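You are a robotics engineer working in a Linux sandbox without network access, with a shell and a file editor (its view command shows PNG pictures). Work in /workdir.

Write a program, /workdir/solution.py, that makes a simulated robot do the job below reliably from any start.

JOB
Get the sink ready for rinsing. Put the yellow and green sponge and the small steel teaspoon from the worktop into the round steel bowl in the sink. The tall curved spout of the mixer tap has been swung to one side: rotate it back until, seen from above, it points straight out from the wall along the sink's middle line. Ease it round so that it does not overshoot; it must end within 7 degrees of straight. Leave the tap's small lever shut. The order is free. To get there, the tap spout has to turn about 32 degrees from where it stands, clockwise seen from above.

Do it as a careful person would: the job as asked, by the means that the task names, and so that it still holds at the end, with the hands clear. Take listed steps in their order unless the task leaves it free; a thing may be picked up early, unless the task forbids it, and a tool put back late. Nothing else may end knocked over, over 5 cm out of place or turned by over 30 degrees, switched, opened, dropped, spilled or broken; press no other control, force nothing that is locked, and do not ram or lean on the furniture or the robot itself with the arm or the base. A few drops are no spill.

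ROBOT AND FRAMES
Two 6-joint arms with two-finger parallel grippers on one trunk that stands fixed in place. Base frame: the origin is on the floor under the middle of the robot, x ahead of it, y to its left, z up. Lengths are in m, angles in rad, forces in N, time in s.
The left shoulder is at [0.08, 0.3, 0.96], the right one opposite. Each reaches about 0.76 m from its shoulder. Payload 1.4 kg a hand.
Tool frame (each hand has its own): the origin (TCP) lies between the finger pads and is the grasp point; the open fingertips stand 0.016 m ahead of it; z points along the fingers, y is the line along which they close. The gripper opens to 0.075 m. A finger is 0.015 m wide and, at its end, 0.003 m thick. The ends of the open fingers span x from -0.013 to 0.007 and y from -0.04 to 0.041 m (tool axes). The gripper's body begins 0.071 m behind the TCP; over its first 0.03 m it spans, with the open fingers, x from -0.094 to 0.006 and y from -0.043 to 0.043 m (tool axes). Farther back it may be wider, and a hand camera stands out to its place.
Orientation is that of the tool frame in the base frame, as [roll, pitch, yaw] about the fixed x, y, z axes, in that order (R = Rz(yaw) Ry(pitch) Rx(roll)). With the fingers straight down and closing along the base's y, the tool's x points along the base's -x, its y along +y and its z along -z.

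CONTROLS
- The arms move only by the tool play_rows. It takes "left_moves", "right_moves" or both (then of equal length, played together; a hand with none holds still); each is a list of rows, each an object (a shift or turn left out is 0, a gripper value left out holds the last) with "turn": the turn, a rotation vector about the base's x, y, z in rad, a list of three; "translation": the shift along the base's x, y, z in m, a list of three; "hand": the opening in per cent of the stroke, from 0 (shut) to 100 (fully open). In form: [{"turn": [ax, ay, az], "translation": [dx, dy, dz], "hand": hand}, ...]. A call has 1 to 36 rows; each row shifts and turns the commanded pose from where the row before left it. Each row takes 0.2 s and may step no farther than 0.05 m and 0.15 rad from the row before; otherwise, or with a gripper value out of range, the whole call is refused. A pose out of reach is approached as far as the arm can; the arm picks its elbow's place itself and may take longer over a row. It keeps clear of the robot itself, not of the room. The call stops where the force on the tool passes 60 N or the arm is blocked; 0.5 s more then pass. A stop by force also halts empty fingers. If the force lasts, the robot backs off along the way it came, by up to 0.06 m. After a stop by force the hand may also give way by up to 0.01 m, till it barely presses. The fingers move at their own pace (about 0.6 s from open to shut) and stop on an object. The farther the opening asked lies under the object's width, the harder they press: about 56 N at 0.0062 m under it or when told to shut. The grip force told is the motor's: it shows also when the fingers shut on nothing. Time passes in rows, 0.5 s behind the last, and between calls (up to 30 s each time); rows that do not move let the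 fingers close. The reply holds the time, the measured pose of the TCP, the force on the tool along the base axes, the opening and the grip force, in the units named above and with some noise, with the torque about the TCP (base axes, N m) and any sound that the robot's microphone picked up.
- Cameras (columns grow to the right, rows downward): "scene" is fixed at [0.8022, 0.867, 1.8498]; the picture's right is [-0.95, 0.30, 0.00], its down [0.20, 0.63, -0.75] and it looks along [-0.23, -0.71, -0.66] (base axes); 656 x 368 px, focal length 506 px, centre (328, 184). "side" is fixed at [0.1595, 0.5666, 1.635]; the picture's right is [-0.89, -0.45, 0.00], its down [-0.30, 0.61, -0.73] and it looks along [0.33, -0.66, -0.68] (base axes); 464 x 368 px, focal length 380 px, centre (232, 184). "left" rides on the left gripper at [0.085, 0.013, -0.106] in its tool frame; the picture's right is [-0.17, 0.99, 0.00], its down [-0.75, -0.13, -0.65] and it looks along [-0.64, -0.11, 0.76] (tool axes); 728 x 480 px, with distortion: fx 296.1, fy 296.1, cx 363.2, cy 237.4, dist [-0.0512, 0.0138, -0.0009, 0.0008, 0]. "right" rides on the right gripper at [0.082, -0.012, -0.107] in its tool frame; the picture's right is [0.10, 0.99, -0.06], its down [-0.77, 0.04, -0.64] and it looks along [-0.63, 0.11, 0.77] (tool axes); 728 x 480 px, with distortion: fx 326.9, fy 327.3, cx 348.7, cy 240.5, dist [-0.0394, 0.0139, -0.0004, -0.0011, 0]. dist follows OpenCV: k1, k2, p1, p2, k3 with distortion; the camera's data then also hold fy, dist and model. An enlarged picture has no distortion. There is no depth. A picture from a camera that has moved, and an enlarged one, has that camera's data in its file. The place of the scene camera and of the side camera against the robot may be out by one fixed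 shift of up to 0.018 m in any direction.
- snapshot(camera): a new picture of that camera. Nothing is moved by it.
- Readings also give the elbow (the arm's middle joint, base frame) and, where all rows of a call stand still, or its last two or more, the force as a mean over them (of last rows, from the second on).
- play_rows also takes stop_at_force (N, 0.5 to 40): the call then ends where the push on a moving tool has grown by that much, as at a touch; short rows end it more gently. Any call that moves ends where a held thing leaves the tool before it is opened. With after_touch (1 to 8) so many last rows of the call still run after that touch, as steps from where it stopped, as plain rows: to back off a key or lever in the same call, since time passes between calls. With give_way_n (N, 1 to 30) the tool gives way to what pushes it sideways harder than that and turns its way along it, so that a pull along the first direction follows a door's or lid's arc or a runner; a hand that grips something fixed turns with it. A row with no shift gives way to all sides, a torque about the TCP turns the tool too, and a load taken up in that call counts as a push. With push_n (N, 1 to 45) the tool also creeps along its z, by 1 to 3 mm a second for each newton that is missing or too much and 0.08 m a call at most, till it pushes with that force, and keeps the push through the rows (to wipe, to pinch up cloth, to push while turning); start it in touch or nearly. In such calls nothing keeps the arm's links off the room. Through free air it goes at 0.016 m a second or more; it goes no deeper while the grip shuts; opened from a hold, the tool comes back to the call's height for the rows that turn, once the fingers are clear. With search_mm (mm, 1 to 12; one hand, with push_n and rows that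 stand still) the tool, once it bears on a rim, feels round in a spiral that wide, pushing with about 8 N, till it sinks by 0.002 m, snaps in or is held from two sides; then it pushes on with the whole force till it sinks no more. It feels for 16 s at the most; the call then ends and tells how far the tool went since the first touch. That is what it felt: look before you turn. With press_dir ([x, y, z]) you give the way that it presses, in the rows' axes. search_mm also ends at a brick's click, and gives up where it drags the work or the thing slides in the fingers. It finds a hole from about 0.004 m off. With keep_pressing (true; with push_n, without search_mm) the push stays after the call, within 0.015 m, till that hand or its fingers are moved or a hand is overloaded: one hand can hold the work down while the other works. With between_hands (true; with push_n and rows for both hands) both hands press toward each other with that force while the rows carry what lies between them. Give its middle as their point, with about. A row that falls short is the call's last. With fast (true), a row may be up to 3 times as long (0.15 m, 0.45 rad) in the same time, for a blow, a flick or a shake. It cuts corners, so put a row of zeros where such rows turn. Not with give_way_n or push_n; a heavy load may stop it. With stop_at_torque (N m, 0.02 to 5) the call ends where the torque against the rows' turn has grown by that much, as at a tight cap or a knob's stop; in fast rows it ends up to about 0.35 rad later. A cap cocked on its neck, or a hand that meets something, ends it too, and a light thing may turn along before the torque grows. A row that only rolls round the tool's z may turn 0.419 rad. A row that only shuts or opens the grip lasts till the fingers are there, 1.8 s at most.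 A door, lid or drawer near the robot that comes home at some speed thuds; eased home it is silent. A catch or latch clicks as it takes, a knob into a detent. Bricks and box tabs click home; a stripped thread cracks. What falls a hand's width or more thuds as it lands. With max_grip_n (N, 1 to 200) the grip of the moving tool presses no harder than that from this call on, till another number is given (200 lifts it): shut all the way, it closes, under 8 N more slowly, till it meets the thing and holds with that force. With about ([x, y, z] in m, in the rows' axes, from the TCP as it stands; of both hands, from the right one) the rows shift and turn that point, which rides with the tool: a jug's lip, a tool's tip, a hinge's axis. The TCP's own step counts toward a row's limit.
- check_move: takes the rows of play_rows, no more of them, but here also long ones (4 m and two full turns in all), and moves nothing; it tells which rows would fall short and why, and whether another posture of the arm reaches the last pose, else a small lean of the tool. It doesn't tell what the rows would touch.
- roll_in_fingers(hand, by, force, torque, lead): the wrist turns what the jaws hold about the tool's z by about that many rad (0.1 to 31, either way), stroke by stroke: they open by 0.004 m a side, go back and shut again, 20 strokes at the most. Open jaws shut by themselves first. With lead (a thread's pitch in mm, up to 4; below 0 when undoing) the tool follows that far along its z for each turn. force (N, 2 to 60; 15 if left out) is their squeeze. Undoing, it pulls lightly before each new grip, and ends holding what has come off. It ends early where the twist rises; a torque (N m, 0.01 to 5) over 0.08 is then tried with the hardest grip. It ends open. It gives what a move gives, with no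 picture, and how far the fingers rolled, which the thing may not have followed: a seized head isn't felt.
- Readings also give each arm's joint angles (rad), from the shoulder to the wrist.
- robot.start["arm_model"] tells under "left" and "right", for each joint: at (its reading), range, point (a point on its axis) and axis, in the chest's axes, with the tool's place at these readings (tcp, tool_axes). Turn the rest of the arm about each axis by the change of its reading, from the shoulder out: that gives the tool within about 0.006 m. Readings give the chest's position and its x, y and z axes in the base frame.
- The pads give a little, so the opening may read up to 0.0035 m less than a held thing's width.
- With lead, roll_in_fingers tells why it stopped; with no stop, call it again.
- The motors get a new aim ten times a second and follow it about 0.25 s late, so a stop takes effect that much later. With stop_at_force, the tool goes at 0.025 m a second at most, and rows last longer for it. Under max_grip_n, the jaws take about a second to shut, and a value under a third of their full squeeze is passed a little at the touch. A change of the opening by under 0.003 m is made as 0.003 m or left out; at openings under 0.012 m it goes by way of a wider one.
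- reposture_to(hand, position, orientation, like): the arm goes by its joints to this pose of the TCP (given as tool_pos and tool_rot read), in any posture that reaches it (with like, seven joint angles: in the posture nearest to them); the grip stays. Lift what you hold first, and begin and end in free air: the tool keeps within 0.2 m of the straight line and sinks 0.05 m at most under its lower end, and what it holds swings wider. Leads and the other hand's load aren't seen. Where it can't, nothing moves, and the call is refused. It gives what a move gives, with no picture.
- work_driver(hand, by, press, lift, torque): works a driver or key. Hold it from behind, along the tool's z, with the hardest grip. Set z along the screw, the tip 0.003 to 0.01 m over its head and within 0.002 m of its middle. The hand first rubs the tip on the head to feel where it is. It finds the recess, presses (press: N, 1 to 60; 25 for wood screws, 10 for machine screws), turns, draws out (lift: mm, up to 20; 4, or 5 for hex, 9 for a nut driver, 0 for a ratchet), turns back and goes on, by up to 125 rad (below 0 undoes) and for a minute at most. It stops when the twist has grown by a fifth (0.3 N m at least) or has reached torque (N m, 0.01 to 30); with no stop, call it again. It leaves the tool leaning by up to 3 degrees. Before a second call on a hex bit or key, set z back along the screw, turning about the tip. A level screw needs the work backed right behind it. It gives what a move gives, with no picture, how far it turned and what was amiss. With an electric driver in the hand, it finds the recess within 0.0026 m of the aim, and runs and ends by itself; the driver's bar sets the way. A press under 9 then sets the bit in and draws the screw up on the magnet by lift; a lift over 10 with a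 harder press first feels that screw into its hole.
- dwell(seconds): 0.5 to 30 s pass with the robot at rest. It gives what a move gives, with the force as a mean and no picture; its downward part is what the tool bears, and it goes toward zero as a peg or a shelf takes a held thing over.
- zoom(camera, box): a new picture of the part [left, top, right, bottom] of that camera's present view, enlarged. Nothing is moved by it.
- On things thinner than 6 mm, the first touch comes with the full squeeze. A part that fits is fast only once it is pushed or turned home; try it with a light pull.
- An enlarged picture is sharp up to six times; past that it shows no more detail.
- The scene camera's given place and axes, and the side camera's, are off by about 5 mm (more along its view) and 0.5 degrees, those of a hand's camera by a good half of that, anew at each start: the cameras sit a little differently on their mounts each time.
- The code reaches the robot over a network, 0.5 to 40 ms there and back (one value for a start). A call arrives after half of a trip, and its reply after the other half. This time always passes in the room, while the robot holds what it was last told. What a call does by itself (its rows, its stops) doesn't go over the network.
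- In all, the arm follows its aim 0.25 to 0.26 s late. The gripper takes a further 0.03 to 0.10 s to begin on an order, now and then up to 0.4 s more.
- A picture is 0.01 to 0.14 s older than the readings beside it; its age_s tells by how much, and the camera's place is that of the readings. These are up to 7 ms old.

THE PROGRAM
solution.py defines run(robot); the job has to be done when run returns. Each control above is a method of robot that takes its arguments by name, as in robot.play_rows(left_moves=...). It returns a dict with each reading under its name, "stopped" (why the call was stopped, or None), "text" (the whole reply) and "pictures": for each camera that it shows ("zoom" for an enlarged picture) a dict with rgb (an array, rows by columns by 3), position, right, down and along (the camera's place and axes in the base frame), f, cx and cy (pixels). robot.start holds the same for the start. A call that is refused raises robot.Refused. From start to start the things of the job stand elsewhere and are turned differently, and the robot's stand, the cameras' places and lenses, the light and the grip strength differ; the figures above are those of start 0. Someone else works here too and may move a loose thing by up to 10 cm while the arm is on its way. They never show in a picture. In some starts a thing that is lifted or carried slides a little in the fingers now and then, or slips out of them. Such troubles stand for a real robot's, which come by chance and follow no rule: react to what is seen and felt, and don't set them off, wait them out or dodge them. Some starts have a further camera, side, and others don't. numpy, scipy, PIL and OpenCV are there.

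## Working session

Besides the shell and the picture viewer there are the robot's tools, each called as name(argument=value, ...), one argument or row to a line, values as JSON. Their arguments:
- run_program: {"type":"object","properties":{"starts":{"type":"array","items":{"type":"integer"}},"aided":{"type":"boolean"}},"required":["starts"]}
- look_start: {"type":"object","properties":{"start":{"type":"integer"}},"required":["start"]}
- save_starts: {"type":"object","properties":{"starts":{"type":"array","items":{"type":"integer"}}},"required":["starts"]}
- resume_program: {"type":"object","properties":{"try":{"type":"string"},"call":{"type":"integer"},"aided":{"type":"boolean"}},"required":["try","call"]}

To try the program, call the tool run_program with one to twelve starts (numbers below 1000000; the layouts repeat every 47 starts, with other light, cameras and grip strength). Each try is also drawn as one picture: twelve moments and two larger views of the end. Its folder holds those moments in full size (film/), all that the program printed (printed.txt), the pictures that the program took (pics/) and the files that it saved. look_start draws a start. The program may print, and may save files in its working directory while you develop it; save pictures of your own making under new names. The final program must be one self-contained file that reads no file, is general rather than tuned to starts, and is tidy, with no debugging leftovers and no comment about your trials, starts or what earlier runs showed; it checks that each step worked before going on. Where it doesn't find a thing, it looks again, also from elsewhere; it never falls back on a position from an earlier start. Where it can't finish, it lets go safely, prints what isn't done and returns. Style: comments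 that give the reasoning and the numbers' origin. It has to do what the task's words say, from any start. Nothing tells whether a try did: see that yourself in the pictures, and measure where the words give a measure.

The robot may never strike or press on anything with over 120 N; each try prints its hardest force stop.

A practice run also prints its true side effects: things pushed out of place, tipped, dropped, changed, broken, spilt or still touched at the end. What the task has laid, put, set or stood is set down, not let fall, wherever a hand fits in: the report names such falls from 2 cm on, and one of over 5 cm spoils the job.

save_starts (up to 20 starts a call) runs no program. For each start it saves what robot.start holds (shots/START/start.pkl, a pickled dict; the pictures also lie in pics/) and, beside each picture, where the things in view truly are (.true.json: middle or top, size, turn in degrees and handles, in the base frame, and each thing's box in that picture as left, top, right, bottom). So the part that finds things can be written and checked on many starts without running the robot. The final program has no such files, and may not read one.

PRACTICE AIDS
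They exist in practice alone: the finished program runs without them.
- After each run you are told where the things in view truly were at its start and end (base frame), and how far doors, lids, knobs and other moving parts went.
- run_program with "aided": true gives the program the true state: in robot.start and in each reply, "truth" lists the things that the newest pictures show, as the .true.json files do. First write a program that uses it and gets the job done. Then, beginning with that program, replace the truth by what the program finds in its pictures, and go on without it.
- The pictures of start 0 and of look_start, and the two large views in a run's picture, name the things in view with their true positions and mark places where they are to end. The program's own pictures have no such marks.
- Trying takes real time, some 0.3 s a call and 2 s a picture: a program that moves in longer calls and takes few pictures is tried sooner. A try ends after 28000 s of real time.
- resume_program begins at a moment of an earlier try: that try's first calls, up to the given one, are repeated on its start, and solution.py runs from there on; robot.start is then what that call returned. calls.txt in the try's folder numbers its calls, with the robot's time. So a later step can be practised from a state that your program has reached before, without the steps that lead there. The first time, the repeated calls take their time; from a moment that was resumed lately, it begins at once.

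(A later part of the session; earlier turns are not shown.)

```bash
cd /workdir; mkdir -p dev; cat > dev/summ.py <<'E'
import pickle,json,sys,glob,os
import numpy as np
def truth(s):
    T={}
    for f in sorted(glob.glob(f'/workdir/shots/{s}/pics/*.true.json')):
        for t in json.load(open(f))['things']: T.setdefault(t['name'],t)
    return T
if __name__=='__main__':
  names={}
  for s in sorted(int(x) for x in os.listdir('shots')):
    d=pickle.load(open(f'shots/{s}/start.pkl','rb'));T=truth(s)
    for n in T: names[n]=names.get(n,0)+1
    print('--',s,list(d['pictures']),'scene',d['pictures']['scene']['position'],d['pictures']['scene']['along'],d['pictures']['scene']['f'],d['pictures']['scene']['rgb'].shape,'L',d['left_tool_pos'],'R',d['right_tool_pos'])
    for n in ['sponge','teaspoon','steel mixing bowl','tap spout','tap lever']:
        t=T.get(n)
        if t: print('   ',n,{k:v for k,v in t.items() if k not in('name','box','moves','shut_open')})
        else: print('   ',n,None)
  print(names)
E
python3 dev/summ.py | cut -c1-260
```

```text
-- 0 ['scene', 'right', 'left', 'side'] scene [0.8022 0.867  1.8498] [-0.2277 -0.7121 -0.6641] 505.5 (368, 656, 3) L [0.4973, 0.2981, 0.8591] R [0.2367, -0.4633, 0.8742]
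    sponge {'centre': [0.422, -0.247, 0.903], 'corners': [[0.472, -0.263, 0.89], [0.419, -0.194, 0.903], [0.373, -0.23, 0.89], [0.427, -0.299, 0.89]], 'top_z': 0.918}
    teaspoon {'centre': [0.457, -0.398, 0.894], 'size': [0.136, 0.028, 0.014], 'yaw': -9.0, 'tilt': 0, 'foot_top_z': [0.887, 0.901], 'handles': [[0.438, -0.395, 0.893]]}
    steel mixing bowl {'centre': [0.617, 0.104, 0.782], 'size': [0.253, 0.249, 0.122], 'yaw': -43.0, 'tilt': 0, 'foot_top_z': [0.721, 0.843]}
    tap spout {'centre': [0.766, 0.098, 1.152], 'handles': [[0.672, 0.043, 1.116]], 'axis': [0.0, 0.0, 1.0], 'pivot': [0.832, 0.136, 0.977], 'now': 32.0}
    tap lever {'centre': [0.83, 0.078, 0.957], 'handles': [[0.83, 0.073, 1.021]], 'axis': [-0.03, -1.0, 0.0], 'pivot': [0.83, 0.091, 0.938], 'now': 0.0}
-- 1 ['scene', 'right', 'left', 'side'] scene [0.8079 0.5872 1.7253] [-0.3025 -0.5983 -0.742 ] 427.1 (368, 656, 3) L [0.3051, 0.3007, 1.0331] R [0.2365, -0.4632, 1.0347]
    sponge {'centre': [0.398, -0.211, 0.897], 'corners': [[0.45, -0.199, 0.884], [0.407, -0.159, 0.898], [0.347, -0.222, 0.909], [0.389, -0.262, 0.884]], 'top_z': 0.912}
    teaspoon {'centre': [0.568, -0.042, 0.888], 'size': [0.136, 0.028, 0.014], 'yaw': 173.0, 'tilt': 0, 'foot_top_z': [0.881, 0.895], 'handles': [[0.587, -0.045, 0.887]]}
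    steel mixing bowl {'centre': [0.631, 0.263, 0.776], 'size': [0.254, 0.25, 0.122], 'yaw': 121.0, 'tilt': 0, 'foot_top_z': [0.715, 0.837]}
    tap spout {'centre': [0.822, 0.236, 1.147], 'handles': [[0.726, 0.184, 1.111]], 'axis': [0.0, 0.0, 1.0], 'pivot': [0.889, 0.272, 0.971], 'now': 32.0}
    tap lever None
-- 2 ['scene', 'right', 'left', 'side'] scene [0.1018 0.6138 1.5475] [ 0.4625 -0.6541 -0.5985] 342.4 (368, 656, 3) L [0.3072, 0.3027, 0.8852] R [0.3059, -0.2994, 0.8843]
    sponge {'centre': [0.483, -0.146, 0.907], 'corners': [[0.535, -0.154, 0.894], [0.471, -0.095, 0.894], [0.432, -0.138, 0.894], [0.496, -0.197, 0.907]], 'top_z': 0.922}
    teaspoon {'centre': [0.645, -0.214, 0.898], 'size': [0.136, 0.028, 0.014], 'yaw': 38.0, 'tilt': 0, 'foot_top_z': [0.891, 0.905], 'handles': [[0.63, -0.226, 0.897]]}
    steel mixing bowl {'centre': [0.658, 0.182, 0.786], 'size': [0.253, 0.25, 0.122], 'yaw': 179.0, 'tilt': 0, 'foot_top_z': [0.725, 0.847]}
    tap spout {'centre': [0.842, 0.194, 1.156], 'handles': [[0.756, 0.127, 1.12]], 'axis': [0.0, 0.0, 1.0], 'pivot': [0.903, 0.24, 0.981], 'now': 32.0}
    tap lever None
-- 3 ['scene', 'right', 'left', 'side'] scene [0.5363 0.5626 1.8702] [ 0.0095 -0.5363 -0.844 ] 395.6 (368, 656, 3) L [0.3049, 0.3025, 1.0329] R [0.2376, -0.4623, 1.0346]
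    sponge {'centre': [0.464, -0.156, 0.957], 'corners': [[0.509, -0.124, 0.943], [0.417, -0.127, 0.957], [0.419, -0.188, 0.943], [0.511, -0.185, 0.943]], 'top_z': 0.973}
    teaspoon {'centre': [0.599, -0.277, 0.947], 'size': [0.143, 0.029, 0.015], 'yaw': 147.0, 'tilt': 0, 'foot_top_z': [0.94, 0.955], 'handles': [[0.616, -0.288, 0.947]]}
    steel mixing bowl {'centre': [0.602, 0.227, 0.83], 'size': [0.266, 0.262, 0.128], 'yaw': 106.0, 'tilt': 0, 'foot_top_z': [0.766, 0.894]}
    tap spout {'centre': [0.808, 0.191, 1.219], 'handles': [[0.719, 0.118, 1.181]], 'axis': [0.0, 0.0, 1.0], 'pivot': [0.87, 0.241, 1.035], 'now': 32.0}
    tap lever None
-- 4 ['scene', 'right', 'left', 'side'] scene [ 0.1131 -0.5826  1.5406] [ 0.472   0.656  -0.5889] 302.8 (368, 656, 3) L [0.3055, 0.2999, 0.8843] R [0.3031, -0.3005, 0.8837]
    sponge {'centre': [0.537, -0.089, 0.905], 'corners': [[0.588, -0.099, 0.917], [0.566, -0.045, 0.906], [0.486, -0.078, 0.892], [0.508, -0.132, 0.906]], 'top_z': 0.92}
    teaspoon {'centre': [0.638, -0.226, 0.896], 'size': [0.136, 0.028, 0.014], 'yaw': 32.0, 'tilt': 0, 'foot_top_z': [0.889, 0.903], 'handles': [[0.622, -0.236, 0.896]]}
    steel mixing bowl {'centre': [0.673, 0.204, 0.784], 'size': [0.253, 0.249, 0.122], 'yaw': 93.0, 'tilt': 0, 'foot_top_z': [0.723, 0.845]}
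    tap spout {'centre': [0.844, 0.204, 1.154], 'handles': [[0.757, 0.138, 1.118]], 'axis': [0.0, 0.0, 1.0], 'pivot': [0.904, 0.25, 0.979], 'now': 32.0}
    tap lever None
-- 5 ['scene', 'right', 'left', 'side'] scene [0.6371 1.1143 1.762 ] [-0.0743 -0.8197 -0.5679] 505.5 (368, 656, 3) L [0.498, 0.2994, 0.8675] R [0.3053, -0.3021, 0.8842]
    sponge {'centre': [0.408, -0.126, 0.916], 'corners': [[0.46, -0.118, 0.903], [0.421, -0.074, 0.903], [0.356, -0.133, 0.928], [0.395, -0.177, 0.903]], 'top_z': 0.931}
    teaspoon {'centre': [0.578, -0.177, 0.907], 'size': [0.137, 0.028, 0.014], 'yaw': 80.0, 'tilt': 0, 'foot_top_z': [0.9, 0.914], 'handles': [[0.575, -0.196, 0.907]]}
    steel mixing bowl {'centre': [0.642, 0.276, 0.795], 'size': [0.255, 0.251, 0.123], 'yaw': 149.0, 'tilt': 0, 'foot_top_z': [0.733, 0.856]}
    tap spout {'centre': [0.827, 0.22, 1.167], 'handles': [[0.738, 0.156, 1.131]], 'axis': [0.0, 0.0, 1.0], 'pivot': [0.89, 0.265, 0.991], 'now': 32.0}
    tap lever {'centre': [0.893, 0.206, 0.97], 'handles': [[0.894, 0.201, 1.035]], 'axis': [0.06, -1.0, 0.0], 'pivot': [0.892, 0.22, 0.952], 'now': 0.0}
-- 6 ['scene', 'right', 'left', 'side'] scene [0.2041 0.5558 1.7325] [ 0.3401 -0.5367 -0.7722] 409.4 (368, 656, 3) L [0.3057, 0.303, 1.0317] R [0.2374, -0.4638, 1.0348]
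    sponge {'centre': [0.47, -0.094, 0.903], 'corners': [[0.522, -0.096, 0.904], [0.451, -0.045, 0.916], [0.417, -0.093, 0.891], [0.488, -0.144, 0.891]], 'top_z': 0.919}
    teaspoon {'centre': [0.527, -0.262, 0.894], 'size': [0.136, 0.028, 0.014], 'yaw': -101.0, 'tilt': 0, 'foot_top_z': [0.888, 0.901], 'handles': [[0.531, -0.244, 0.894]]}
    steel mixing bowl {'centre': [0.693, 0.267, 0.782], 'size': [0.254, 0.25, 0.122], 'yaw': -2.0, 'tilt': 0, 'foot_top_z': [0.721, 0.844]}
    tap spout {'centre': [0.828, 0.197, 1.154], 'handles': [[0.731, 0.148, 1.118]], 'axis': [0.0, 0.0, 1.0], 'pivot': [0.897, 0.231, 0.978], 'now': 32.0}
    tap lever None
-- 7 ['scene', 'right', 'left', 'side'] scene [0.7022 0.6134 1.8972] [-0.1477 -0.476  -0.8669] 355.8 (368, 656, 3) L [0.3063, 0.3026, 1.0337] R [0.2375, -0.4632, 1.0346]
    sponge {'centre': [0.393, 0.055, 0.958], 'corners': [[0.446, 0.07, 0.971], [0.358, 0.098, 0.959], [0.34, 0.039, 0.971], [0.427, 0.012, 0.945]], 'top_z': 0.974}
    teaspoon {'centre': [0.575, -0.154, 0.949], 'size': [0.143, 0.029, 0.015], 'yaw': -151.0, 'tilt': 0, 'foot_top_z': [0.941, 0.956], 'handles': [[0.593, -0.144, 0.948]]}
    steel mixing bowl {'centre': [0.747, 0.333, 0.831], 'size': [0.267, 0.263, 0.128], 'yaw': 156.0, 'tilt': 0, 'foot_top_z': [0.767, 0.895]}
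    tap spout {'centre': [0.865, 0.263, 1.221], 'handles': [[0.76, 0.214, 1.183]], 'axis': [0.0, 0.0, 1.0], 'pivot': [0.937, 0.297, 1.036], 'now': 32.0}
    tap lever None
-- 8 ['scene', 'right', 'left', 'side'] scene [-0.0165  0.7902  1.8377] [ 0.4917 -0.4083 -0.7691] 462.4 (368, 656, 3) L [0.2373, 0.4607, 1.034] R [0.3964, -0.2995, 0.8841]
    sponge {'centre': [0.6, 0.074, 0.937], 'corners': [[0.649, 0.098, 0.95], [0.596, 0.129, 0.938], [0.551, 0.049, 0.923], [0.604, 0.019, 0.938]], 'top_z': 0.953}
    teaspoon {'centre': [0.678, 0.23, 0.927], 'size': [0.142, 0.029, 0.014], 'yaw': -6.0, 'tilt': 0, 'foot_top_z': [0.92, 0.935], 'handles': [[0.658, 0.232, 0.927]]}
    steel mixing bowl {'centre': [0.544, 0.593, 0.811], 'size': [0.265, 0.261, 0.128], 'yaw': -58.0, 'tilt': 0, 'foot_top_z': [0.747, 0.874]}
    tap spout {'centre': [0.638, 0.704, 1.198], 'handles': [[0.604, 0.594, 1.16]], 'axis': [0.0, 0.0, 1.0], 'pivot': [0.662, 0.779, 1.015], 'now': 32.0}
    tap lever None
-- 9 ['scene', 'right', 'left', 'side'] scene [0.3466 0.546  1.7166] [ 0.1516 -0.5697 -0.8077] 398.3 (368, 656, 3) L [0.3069, 0.3005, 1.0324] R [0.236, -0.4631, 1.0338]
    sponge {'centre': [0.417, -0.239, 0.898], 'corners': [[0.459, -0.27, 0.886], [0.43, -0.188, 0.886], [0.375, -0.208, 0.886], [0.404, -0.289, 0.899]], 'top_z': 0.914}
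    teaspoon {'centre': [0.555, -0.134, 0.89], 'size': [0.136, 0.028, 0.014], 'yaw': -43.0, 'tilt': 0, 'foot_top_z': [0.883, 0.896], 'handles': [[0.541, -0.122, 0.889]]}
    steel mixing bowl {'centre': [0.649, 0.178, 0.778], 'size': [0.253, 0.249, 0.121], 'yaw': 73.0, 'tilt': 0, 'foot_top_z': [0.718, 0.839]}
    tap spout {'centre': [0.782, 0.146, 1.147], 'handles': [[0.69, 0.089, 1.111]], 'axis': [0.0, 0.0, 1.0], 'pivot': [0.846, 0.187, 0.973], 'now': 32.0}
    tap lever None
-- 10 ['scene', 'right', 'left', 'side'] scene [0.7672 0.7986 1.8308] [-0.2119 -0.5862 -0.7819] 420.3 (368, 656, 3) L [0.4978, 0.2992, 0.8862] R [0.2946, -0.3783, 0.8844]
    sponge {'centre': [0.455, 0.035, 0.95], 'corners': [[0.51, 0.034, 0.936], [0.477, 0.086, 0.936], [0.4, 0.036, 0.963], [0.433, -0.015, 0.936]], 'top_z': 0.966}
    teaspoon {'centre': [0.618, 0.104, 0.94], 'size': [0.142, 0.029, 0.014], 'yaw': -94.0, 'tilt': 0, 'foot_top_z': [0.933, 0.948], 'handles': [[0.62, 0.124, 0.94]]}
    steel mixing bowl {'centre': [0.622, 0.437, 0.823], 'size': [0.265, 0.261, 0.128], 'yaw': -89.0, 'tilt': 0, 'foot_top_z': [0.76, 0.887]}
    tap spout {'centre': [0.804, 0.442, 1.211], 'handles': [[0.714, 0.371, 1.173]], 'axis': [0.0, 0.0, 1.0], 'pivot': [0.867, 0.491, 1.028], 'now': 32.0}
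    tap lever {'centre': [0.873, 0.431, 1.006], 'handles': [[0.874, 0.425, 1.073]], 'axis': [0.11, -0.99, 0.0], 'pivot': [0.872, 0.444, 0.987], 'now': 0.0}
-- 11 ['scene', 'right', 'left', 'side'] scene [0.6728 0.8243 1.6166] [-0.0658 -0.7725 -0.6316] 353.6 (368, 656, 3) L [0.3057, 0.2976, 1.0331] R [0.2372, -0.4621, 1.0342]
    sponge {'centre': [0.485, -0.2, 0.953], 'corners': [[0.54, -0.21, 0.94], [0.474, -0.146, 0.954], [0.431, -0.19, 0.94], [0.497, -0.254, 0.94]], 'top_z': 0.969}
    teaspoon {'centre': [0.565, -0.09, 0.944], 'size': [0.143, 0.029, 0.015], 'yaw': 69.0, 'tilt': 0, 'foot_top_z': [0.937, 0.951], 'handles': [[0.559, -0.108, 0.944]]}
    steel mixing bowl {'centre': [0.627, 0.312, 0.826], 'size': [0.267, 0.263, 0.128], 'yaw': 174.0, 'tilt': 0, 'foot_top_z': [0.762, 0.89]}
    tap spout {'centre': [0.843, 0.211, 1.216], 'handles': [[0.742, 0.156, 1.179]], 'axis': [0.0, 0.0, 1.0], 'pivot': [0.913, 0.249, 1.032], 'now': 32.0}
    tap lever None
-- 12 ['scene', 'right', 'left', 'side'] scene [0.3242 0.793  1.8047] [ 0.2221 -0.6071 -0.763 ] 397.7 (368, 656, 3) L [0.4982, 0.3016, 0.8875] R [0.2929, -0.3768, 0.884]
    sponge {'centre': [0.505, -0.177, 0.952], 'corners': [[0.555, -0.201, 0.939], [0.507, -0.123, 0.953], [0.455, -0.154, 0.939], [0.502, -0.233, 0.939]], 'top_z': 0.968}
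    teaspoon {'centre': [0.528, -0.02, 0.943], 'size': [0.143, 0.029, 0.014], 'yaw': -175.0, 'tilt': 0, 'foot_top_z': [0.936, 0.95], 'handles': [[0.547, -0.018, 0.943]]}
    steel mixing bowl {'centre': [0.672, 0.336, 0.826], 'size': [0.266, 0.262, 0.128], 'yaw': 144.0, 'tilt': 0, 'foot_top_z': [0.762, 0.89]}
    tap spout {'centre': [0.825, 0.35, 1.214], 'handles': [[0.735, 0.279, 1.176]], 'axis': [0.0, 0.0, 1.0], 'pivot': [0.887, 0.4, 1.03], 'now': 32.0}
    tap lever {'centre': [0.894, 0.339, 1.009], 'handles': [[0.894, 0.334, 1.076]], 'axis': [0.12, -0.99, 0.0], 'pivot': [0.892, 0.353, 0.989], 'now': 0.0}
-- 13 ['scene', 'right', 'left', 'side'] scene [0.8677 0.5998 1.5403] [-0.4204 -0.6787 -0.6022] 388.0 (368, 656, 3) L [0.3167, 0.3003, 1.0317] R [0.2367, -0.4634, 1.0344]
    sponge {'centre': [0.412, -0.246, 0.92], 'corners': [[0.462, -0.266, 0.907], [0.449, -0.208, 0.907], [0.363, -0.227, 0.921], [0.376, -0.285, 0.907]], 'top_z': 0.936}
    teaspoon {'centre': [0.539, -0.336, 0.911], 'size': [0.137, 0.028, 0.014], 'yaw': -144.0, 'tilt': 0, 'foot_top_z': [0.904, 0.918], 'handles': [[0.554, -0.324, 0.911]]}
    steel mixing bowl {'centre': [0.68, 0.122, 0.799], 'size': [0.256, 0.252, 0.123], 'yaw': -43.0, 'tilt': 0, 'foot_top_z': [0.737, 0.86]}
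    tap spout {'centre': [0.835, 0.075, 1.172], 'handles': [[0.735, 0.027, 1.136]], 'axis': [0.0, 0.0, 1.0], 'pivot': [0.904, 0.108, 0.995], 'now': 32.0}
    tap lever None
-- 14 ['scene', 'right', 'left', 'side'] scene [0.2699 0.4912 1.7827] [ 0.2248 -0.5319 -0.8164] 427.7 (368, 656, 3) L [0.4967, 0.3027, 0.8611] R [0.2934, -0.3756, 0.8843]
    sponge {'centre': [0.4, -0.173, 0.928], 'corners': [[0.443, -0.14, 0.914], [0.353, -0.146, 0.928], [0.357, -0.206, 0.914], [0.446, -0.2, 0.914]], 'top_z': 0.943}
    teaspoon {'centre': [0.596, -0.243, 0.918], 'size': [0.14, 0.029, 0.014], 'yaw': 54.0, 'tilt': 0, 'foot_top_z': [0.911, 0.925], 'handles': [[0.585, -0.259, 0.918]]}
    steel mixing bowl {'centre': [0.656, 0.112, 0.804], 'size': [0.26, 0.256, 0.125], 'yaw': -130.0, 'tilt': 0, 'foot_top_z': [0.741, 0.866]}
    tap spout {'centre': [0.79, 0.167, 1.184], 'handles': [[0.702, 0.098, 1.147]], 'axis': [0.0, 0.0, 1.0], 'pivot': [0.852, 0.215, 1.004], 'now': 32.0}
    tap lever {'centre': [0.858, 0.155, 0.983], 'handles': [[0.859, 0.15, 1.049]], 'axis': [0.1, -1.0, 0.0], 'pivot': [0.857, 0.169, 0.964], 'now': 0.0}
-- 15 ['scene', 'right', 'left', 'side'] scene [0.5172 0.7419 1.6002] [ 0.0602 -0.7868 -0.6142] 469.6 (368, 656, 3) L [0.3058, 0.2982, 0.885] R [0.3081, -0.3006, 0.8849]
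    sponge {'centre': [0.47, -0.134, 0.913], 'corners': [[0.508, -0.17, 0.9], [0.488, -0.085, 0.9], [0.431, -0.098, 0.9], [0.451, -0.183, 0.925]], 'top_z': 0.928}
    teaspoon {'centre': [0.586, -0.312, 0.904], 'size': [0.136, 0.028, 0.014], 'yaw': 140.0, 'tilt': 0, 'foot_top_z': [0.897, 0.911], 'handles': [[0.6, -0.324, 0.904]]}
    steel mixing bowl {'centre': [0.623, 0.241, 0.792], 'size': [0.254, 0.25, 0.122], 'yaw': -46.0, 'tilt': 0, 'foot_top_z': [0.731, 0.853]}
    tap spout {'centre': [0.831, 0.207, 1.163], 'handles': [[0.743, 0.142, 1.127]], 'axis': [0.0, 0.0, 1.0], 'pivot': [0.893, 0.252, 0.987], 'now': 32.0}
    tap lever None
-- 16 ['scene', 'right', 'left', 'side'] scene [0.3422 0.6043 1.7541] [ 0.1678 -0.6597 -0.7326] 450.0 (368, 656, 3) L [0.3782, 0.4094, 0.875] R [0.2386, -0.4942, 0.8848]
    sponge {'centre': [0.417, -0.275, 0.901], 'corners': [[0.469, -0.283, 0.914], [0.444, -0.23, 0.902], [0.364, -0.268, 0.889], [0.39, -0.32, 0.902]], 'top_z': 0.917}
    teaspoon {'centre': [0.474, -0.392, 0.892], 'size': [0.137, 0.028, 0.014], 'yaw': -143.0, 'tilt': 0, 'foot_top_z': [0.885, 0.899], 'handles': [[0.489, -0.38, 0.892]]}
    steel mixing bowl {'centre': [0.681, 0.085, 0.78], 'size': [0.254, 0.251, 0.122], 'yaw': 170.0, 'tilt': 0, 'foot_top_z': [0.719, 0.841]}
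    tap spout {'centre': [0.857, 0.021, 1.152], 'handles': [[0.758, -0.027, 1.116]], 'axis': [0.0, 0.0, 1.0], 'pivot': [0.925, 0.054, 0.976], 'now': 32.0}
    tap lever None
-- 17 ['scene', 'right', 'left', 'side'] scene [ 0.3423 -0.5841  1.6514] [ 0.1553  0.7649 -0.6252] 407.8 (368, 656, 3) L [0.4977, 0.3024, 0.8669] R [0.3063, -0.3005, 0.8846]
    sponge {'centre': [0.491, -0.136, 0.9], 'corners': [[0.54, -0.117, 0.887], [0.454, -0.099, 0.901], [0.442, -0.156, 0.887], [0.528, -0.174, 0.887]], 'top_z': 0.915}
    teaspoon {'centre': [0.634, -0.076, 0.891], 'size': [0.136, 0.028, 0.014], 'yaw': -15.0, 'tilt': 0, 'foot_top_z': [0.884, 0.898], 'handles': [[0.615, -0.071, 0.891]]}
    steel mixing bowl {'centre': [0.595, 0.178, 0.779], 'size': [0.254, 0.25, 0.122], 'yaw': 153.0, 'tilt': 0, 'foot_top_z': [0.718, 0.84]}
    tap spout {'centre': [0.795, 0.203, 1.15], 'handles': [[0.709, 0.136, 1.114]], 'axis': [0.0, 0.0, 1.0], 'pivot': [0.855, 0.249, 0.975], 'now': 32.0}
    tap lever {'centre': [0.861, 0.192, 0.954], 'handles': [[0.862, 0.186, 1.018]], 'axis': [0.1, -0.99, 0.0], 'pivot': [0.86, 0.205, 0.936], 'now': 0.0}
-- 18 ['scene', 'right', 'left', 'side'] scene [0.5109 0.6551 1.7124] [ 0.0284 -0.6111 -0.7911] 384.7 (368, 656, 3) L [0.3063, 0.3004, 1.0331] R [0.2366, -0.4627, 1.0345]
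    sponge {'centre': [0.424, -0.13, 0.919], 'corners': [[0.46, -0.09, 0.906], [0.401, -0.081, 0.906], [0.387, -0.17, 0.932], [0.447, -0.178, 0.906]], 'top_z': 0.935}
    teaspoon {'centre': [0.572, -0.1, 0.91], 'size': [0.14, 0.029, 0.014], 'yaw': 97.0, 'tilt': 0, 'foot_top_z': [0.903, 0.917], 'handles': [[0.575, -0.119, 0.91]]}
    steel mixing bowl {'centre': [0.693, 0.243, 0.796], 'size': [0.26, 0.256, 0.125], 'yaw': 78.0, 'tilt': 0, 'foot_top_z': [0.733, 0.858]}
    tap spout {'centre': [0.823, 0.168, 1.175], 'handles': [[0.723, 0.118, 1.139]], 'axis': [0.0, 0.0, 1.0], 'pivot': [0.893, 0.203, 0.996], 'now': 32.0}
    tap lever None
-- 19 ['scene', 'right', 'left', 'side'] scene [ 0.3198 -0.5349  1.848 ] [ 0.152   0.6281 -0.7632] 351.4 (368, 656, 3) L [0.2361, 0.4632, 1.0349] R [0.292, -0.3783, 0.8842]
    sponge {'centre': [0.45, -0.086, 0.937], 'corners': [[0.484, -0.129, 0.924], [0.476, -0.038, 0.924], [0.415, -0.044, 0.938], [0.424, -0.135, 0.951]], 'top_z': 0.953}
    teaspoon {'centre': [0.558, -0.274, 0.928], 'size': [0.142, 0.029, 0.014], 'yaw': -21.0, 'tilt': 0, 'foot_top_z': [0.921, 0.935], 'handles': [[0.54, -0.267, 0.928]]}
    steel mixing bowl {'centre': [0.612, 0.289, 0.811], 'size': [0.265, 0.261, 0.128], 'yaw': 56.0, 'tilt': 0, 'foot_top_z': [0.747, 0.875]}
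    tap spout {'centre': [0.817, 0.241, 1.199], 'handles': [[0.724, 0.174, 1.161]], 'axis': [0.0, 0.0, 1.0], 'pivot': [0.882, 0.287, 1.015], 'now': 32.0}
    tap lever None
-- 20 ['scene', 'right', 'left', 'side'] scene [0.522  0.6906 1.5301] [ 0.0107 -0.8678 -0.4968] 443.7 (368, 656, 3) L [0.3054, 0.3002, 1.0335] R [0.2343, -0.46, 1.0344]
    sponge {'centre': [0.381, -0.259, 0.927], 'corners': [[0.424, -0.227, 0.94], [0.368, -0.207, 0.928], [0.337, -0.291, 0.914], [0.394, -0.312, 0.928]], 'top_z': 0.943}
    teaspoon {'centre': [0.518, -0.277, 0.918], 'size': [0.14, 0.029, 0.014], 'yaw': 158.0, 'tilt': 0, 'foot_top_z': [0.911, 0.925], 'handles': [[0.536, -0.285, 0.918]]}
    steel mixing bowl {'centre': [0.649, 0.109, 0.803], 'size': [0.26, 0.256, 0.125], 'yaw': -135.0, 'tilt': 0, 'foot_top_z': [0.741, 0.866]}
    tap spout {'centre': [0.835, 0.046, 1.183], 'handles': [[0.734, -0.002, 1.146]], 'axis': [0.0, 0.0, 1.0], 'pivot': [0.905, 0.079, 1.003], 'now': 32.0}
    tap lever None
-- 21 ['scene', 'right', 'left', 'side'] scene [-0.0379  0.5475  1.7557] [ 0.5155 -0.5436 -0.6624] 449.5 (368, 656, 3) L [0.3029, 0.301, 1.0337] R [0.2364, -0.4619, 1.0342]
    sponge {'centre': [0.546, -0.171, 0.946], 'corners': [[0.6, -0.167, 0.932], [0.563, -0.119, 0.932], [0.491, -0.175, 0.959], [0.528, -0.223, 0.932]], 'top_z': 0.961}
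    teaspoon {'centre': [0.565, -0.065, 0.936], 'size': [0.142, 0.029, 0.014], 'yaw': -140.0, 'tilt': 0, 'foot_top_z': [0.929, 0.943], 'handles': [[0.58, -0.052, 0.936]]}
    steel mixing bowl {'centre': [0.577, 0.303, 0.82], 'size': [0.265, 0.261, 0.127], 'yaw': -117.0, 'tilt': 0, 'foot_top_z': [0.756, 0.883]}
    tap spout {'centre': [0.804, 0.235, 1.206], 'handles': [[0.713, 0.166, 1.169]], 'axis': [0.0, 0.0, 1.0], 'pivot': [0.868, 0.283, 1.023], 'now': 32.0}
    tap lever None
-- 22 ['scene', 'right', 'left', 'side'] scene [0.0168 0.4947 1.8389] [ 0.5996 -0.3555 -0.717 ] 505.5 (368, 656, 3) L [0.2996, 0.2439, 0.885] R [0.3055, -0.3001, 0.8844]
    sponge {'centre': [0.478, 0.097, 0.93], 'corners': [[0.527, 0.073, 0.917], [0.481, 0.151, 0.917], [0.43, 0.12, 0.917], [0.475, 0.043, 0.943]], 'top_z': 0.945}
    teaspoon {'centre': [0.737, -0.014, 0.921], 'size': [0.14, 0.029, 0.014], 'yaw': 17.0, 'tilt': 0, 'foot_top_z': [0.914, 0.928], 'handles': [[0.719, -0.02, 0.92]]}
    steel mixing bowl {'centre': [0.663, 0.395, 0.806], 'size': [0.26, 0.256, 0.125], 'yaw': -63.0, 'tilt': 0, 'foot_top_z': [0.744, 0.869]}
    tap spout {'centre': [0.826, 0.463, 1.186], 'handles': [[0.738, 0.394, 1.149]], 'axis': [0.0, 0.0, 1.0], 'pivot': [0.887, 0.512, 1.006], 'now': 32.0}
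    tap lever None
-- 23 ['scene', 'right', 'left', 'side'] scene [0.721  0.9897 1.7266] [-0.1496 -0.7981 -0.5836] 505.5 (368, 656, 3) L [0.3065, 0.3, 1.0324] R [0.2368, -0.4631, 1.0345]
    sponge {'centre': [0.375, -0.232, 0.93], 'corners': [[0.42, -0.261, 0.917], [0.419, -0.201, 0.917], [0.329, -0.203, 0.93], [0.33, -0.263, 0.917]], 'top_z': 0.945}
    teaspoon {'centre': [0.483, -0.185, 0.92], 'size': [0.14, 0.029, 0.014], 'yaw': 100.0, 'tilt': 0, 'foot_top_z': [0.913, 0.928], 'handles': [[0.487, -0.204, 0.92]]}
    steel mixing bowl {'centre': [0.685, 0.187, 0.806], 'size': [0.26, 0.256, 0.125], 'yaw': -11.0, 'tilt': 0, 'foot_top_z': [0.743, 0.868]}
    tap spout {'centre': [0.825, 0.101, 1.186], 'handles': [[0.727, 0.045, 1.149]], 'axis': [0.0, 0.0, 1.0], 'pivot': [0.892, 0.139, 1.006], 'now': 32.0}
    tap lever None
-- 24 ['scene', 'right', 'left', 'side'] scene [0.1393 0.316  1.8227] [ 0.4213 -0.4633 -0.7797] 456.1 (368, 656, 3) L [0.305, 0.2984, 1.0332] R [0.2364, -0.4633, 1.0346]
    sponge {'centre': [0.39, -0.205, 0.952], 'corners': [[0.441, -0.228, 0.939], [0.391, -0.15, 0.939], [0.339, -0.183, 0.939], [0.388, -0.261, 0.965]], 'top_z': 0.968}
    teaspoon {'centre': [0.557, -0.288, 0.943], 'size': [0.144, 0.03, 0.015], 'yaw': -92.0, 'tilt': 0, 'foot_top_z': [0.935, 0.95], 'handles': [[0.558, -0.268, 0.942]]}
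    steel mixing bowl {'centre': [0.705, 0.099, 0.825], 'size': [0.268, 0.264, 0.129], 'yaw': -93.0, 'tilt': 0, 'foot_top_z': [0.76, 0.889]}
    tap spout {'centre': [0.836, 0.085, 1.216], 'handles': [[0.735, 0.03, 1.178]], 'axis': [0.0, 0.0, 1.0], 'pivot': [0.907, 0.123, 1.031], 'now': 32.0}
    tap lever None
-- 25 ['scene', 'right', 'left', 'side'] scene [ 0.7863 -0.6109  1.6326] [-0.3069  0.6948 -0.6504] 378.3 (368, 656, 3) L [0.3054, 0.3005, 0.884] R [0.3058, -0.3005, 0.8837]
    sponge {'centre': [0.439, -0.168, 0.919], 'corners': [[0.492, -0.159, 0.906], [0.45, -0.116, 0.906], [0.386, -0.178, 0.92], [0.427, -0.221, 0.906]], 'top_z': 0.935}
    teaspoon {'centre': [0.528, -0.233, 0.91], 'size': [0.14, 0.029, 0.014], 'yaw': -82.0, 'tilt': 0, 'foot_top_z': [0.903, 0.917], 'handles': [[0.525, -0.214, 0.91]]}
    steel mixing bowl {'centre': [0.662, 0.2, 0.795], 'size': [0.26, 0.256, 0.125], 'yaw': -96.0, 'tilt': 0, 'foot_top_z': [0.733, 0.858]}
    tap spout {'centre': [0.864, 0.111, 1.175], 'handles': [[0.767, 0.056, 1.138]], 'axis': [0.0, 0.0, 1.0], 'pivot': [0.932, 0.15, 0.995], 'now': 32.0}
    tap lever None
-- 26 ['scene', 'right', 'left', 'side'] scene [ 0.717  -0.6523  1.7245] [-0.23    0.5962 -0.7692] 334.4 (368, 656, 3) L [0.3064, 0.3, 1.0331] R [0.2375, -0.4608, 1.0335]
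    sponge {'centre': [0.411, -0.196, 0.91], 'corners': [[0.453, -0.164, 0.899], [0.398, -0.145, 0.899], [0.368, -0.228, 0.922], [0.423, -0.248, 0.922]], 'top_z': 0.927}
    teaspoon {'centre': [0.512, -0.416, 0.9], 'size': [0.137, 0.028, 0.014], 'yaw': 87.0, 'tilt': 0, 'foot_top_z': [0.894, 0.907], 'handles': [[0.511, -0.435, 0.9]]}
    steel mixing bowl {'centre': [0.647, 0.001, 0.788], 'size': [0.254, 0.251, 0.122], 'yaw': -125.0, 'tilt': 0, 'foot_top_z': [0.727, 0.85]}
    tap spout {'centre': [0.828, 0.039, 1.16], 'handles': [[0.73, -0.011, 1.124]], 'axis': [0.0, 0.0, 1.0], 'pivot': [0.895, 0.075, 0.984], 'now': 32.0}
    tap lever None
-- 27 ['scene', 'right', 'left', 'side'] scene [0.5173 1.2309 2.0829] [ 0.0121 -0.7467 -0.6651] 505.5 (368, 656, 3) L [0.4975, 0.3018, 0.885] R [0.3058, -0.3, 0.8845]
    sponge {'centre': [0.465, -0.306, 0.897], 'corners': [[0.517, -0.299, 0.884], [0.478, -0.255, 0.897], [0.412, -0.313, 0.909], [0.451, -0.357, 0.884]], 'top_z': 0.912}
    teaspoon {'centre': [0.494, -0.15, 0.888], 'size': [0.136, 0.028, 0.014], 'yaw': 94.0, 'tilt': 0, 'foot_top_z': [0.881, 0.895], 'handles': [[0.495, -0.169, 0.887]]}
    steel mixing bowl {'centre': [0.661, 0.16, 0.776], 'size': [0.253, 0.25, 0.122], 'yaw': -109.0, 'tilt': 0, 'foot_top_z': [0.715, 0.837]}
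    tap spout {'centre': [0.795, 0.19, 1.146], 'handles': [[0.706, 0.128, 1.11]], 'axis': [0.0, 0.0, 1.0], 'pivot': [0.857, 0.234, 0.971], 'now': 32.0}
    tap lever {'centre': [0.86, 0.176, 0.951], 'handles': [[0.861, 0.171, 1.015]], 'axis': [0.05, -1.0, 0.0], 'pivot': [0.86, 0.189, 0.932], 'now': 0.0}
-- 28 ['scene', 'right', 'left', 'side'] scene [-0.0019  0.361   1.8698] [ 0.5588 -0.4085 -0.7217] 505.5 (368, 656, 3) L [0.306, 0.2982, 1.0339] R [0.2361, -0.4626, 1.0346]
    sponge {'centre': [0.433, -0.091, 0.958], 'corners': [[0.472, -0.13, 0.959], [0.454, -0.04, 0.971], [0.393, -0.052, 0.945], [0.412, -0.142, 0.945]], 'top_z': 0.974}
    teaspoon {'centre': [0.573, -0.241, 0.949], 'size': [0.143, 0.029, 0.015], 'yaw': 113.0, 'tilt': 0, 'foot_top_z': [0.942, 0.956], 'handles': [[0.581, -0.259, 0.949]]}
    steel mixing bowl {'centre': [0.637, 0.253, 0.831], 'size': [0.267, 0.263, 0.128], 'yaw': 133.0, 'tilt': 0, 'foot_top_z': [0.767, 0.895]}
    tap spout {'centre': [0.826, 0.264, 1.221], 'handles': [[0.733, 0.197, 1.183]], 'axis': [0.0, 0.0, 1.0], 'pivot': [0.891, 0.311, 1.036], 'now': 32.0}
    tap lever None
-- 29 ['scene', 'right', 'left', 'side'] scene [ 0.2674 -0.4255  1.7842] [ 0.3521  0.5663 -0.7452] 388.4 (368, 656, 3) L [0.3018, 0.2997, 0.8898] R [0.3065, -0.3002, 0.8845]
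    sponge {'centre': [0.516, -0.116, 0.899], 'corners': [[0.558, -0.084, 0.886], [0.502, -0.065, 0.886], [0.474, -0.148, 0.899], [0.529, -0.167, 0.886]], 'top_z': 0.914}
    teaspoon {'centre': [0.647, -0.138, 0.89], 'size': [0.136, 0.028, 0.014], 'yaw': -83.0, 'tilt': 0, 'foot_top_z': [0.883, 0.897], 'handles': [[0.645, -0.119, 0.889]]}
    steel mixing bowl {'centre': [0.661, 0.291, 0.778], 'size': [0.253, 0.25, 0.122], 'yaw': -52.0, 'tilt': 0, 'foot_top_z': [0.717, 0.839]}
    tap spout {'centre': [0.833, 0.251, 1.148], 'handles': [[0.748, 0.182, 1.112]], 'axis': [0.0, 0.0, 1.0], 'pivot': [0.892, 0.298, 0.973], 'now': 32.0}
    tap lever None
{'sponge': 30, 'steel mixing bowl': 30, 'teaspoon': 30, 'tap spout': 30, 'dish brush': 29, 'top drawer': 26, 'plug': 5, 'kettle switch': 21, 'dish rack': 2, 'second drawer': 11, 'kettle base cord': 12, 'tap lever': 7, 'kettle base': 1, 'kettle': 2, 'kettle bas
```

```bash
cd /workdir; cat > dev/mont.py <<'E'
import pickle,sys,cv2,numpy as np
cam=sys.argv[1]; out=sys.argv[2]; ss=[int(x) for x in sys.argv[3:]]
ims=[]
for s in ss:
    d=pickle.load(open(f'shots/{s}/start.pkl','rb'))
    im=d['pictures'][cam]['rgb'][:,:,::-1].copy()
    cv2.putText(im,str(s),(5,20),0,0.7,(0,255,255),2); ims.append(im)
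while len(ims)%3: ims.append(ims[0]*0)
cv2.imwrite(out,np.vstack([np.hstack(ims[i:i+3]) for i in range(0,len(ims),3)]))
E
python3 dev/mont.py scene dev/m1.png 0 1 2 3 4 5 6 7 8 9 10 11; python3 dev/mont.py scene dev/m2.png 12 13 14 15 16 17 18 19 20 21 22 23
```

```text
(no output)
```

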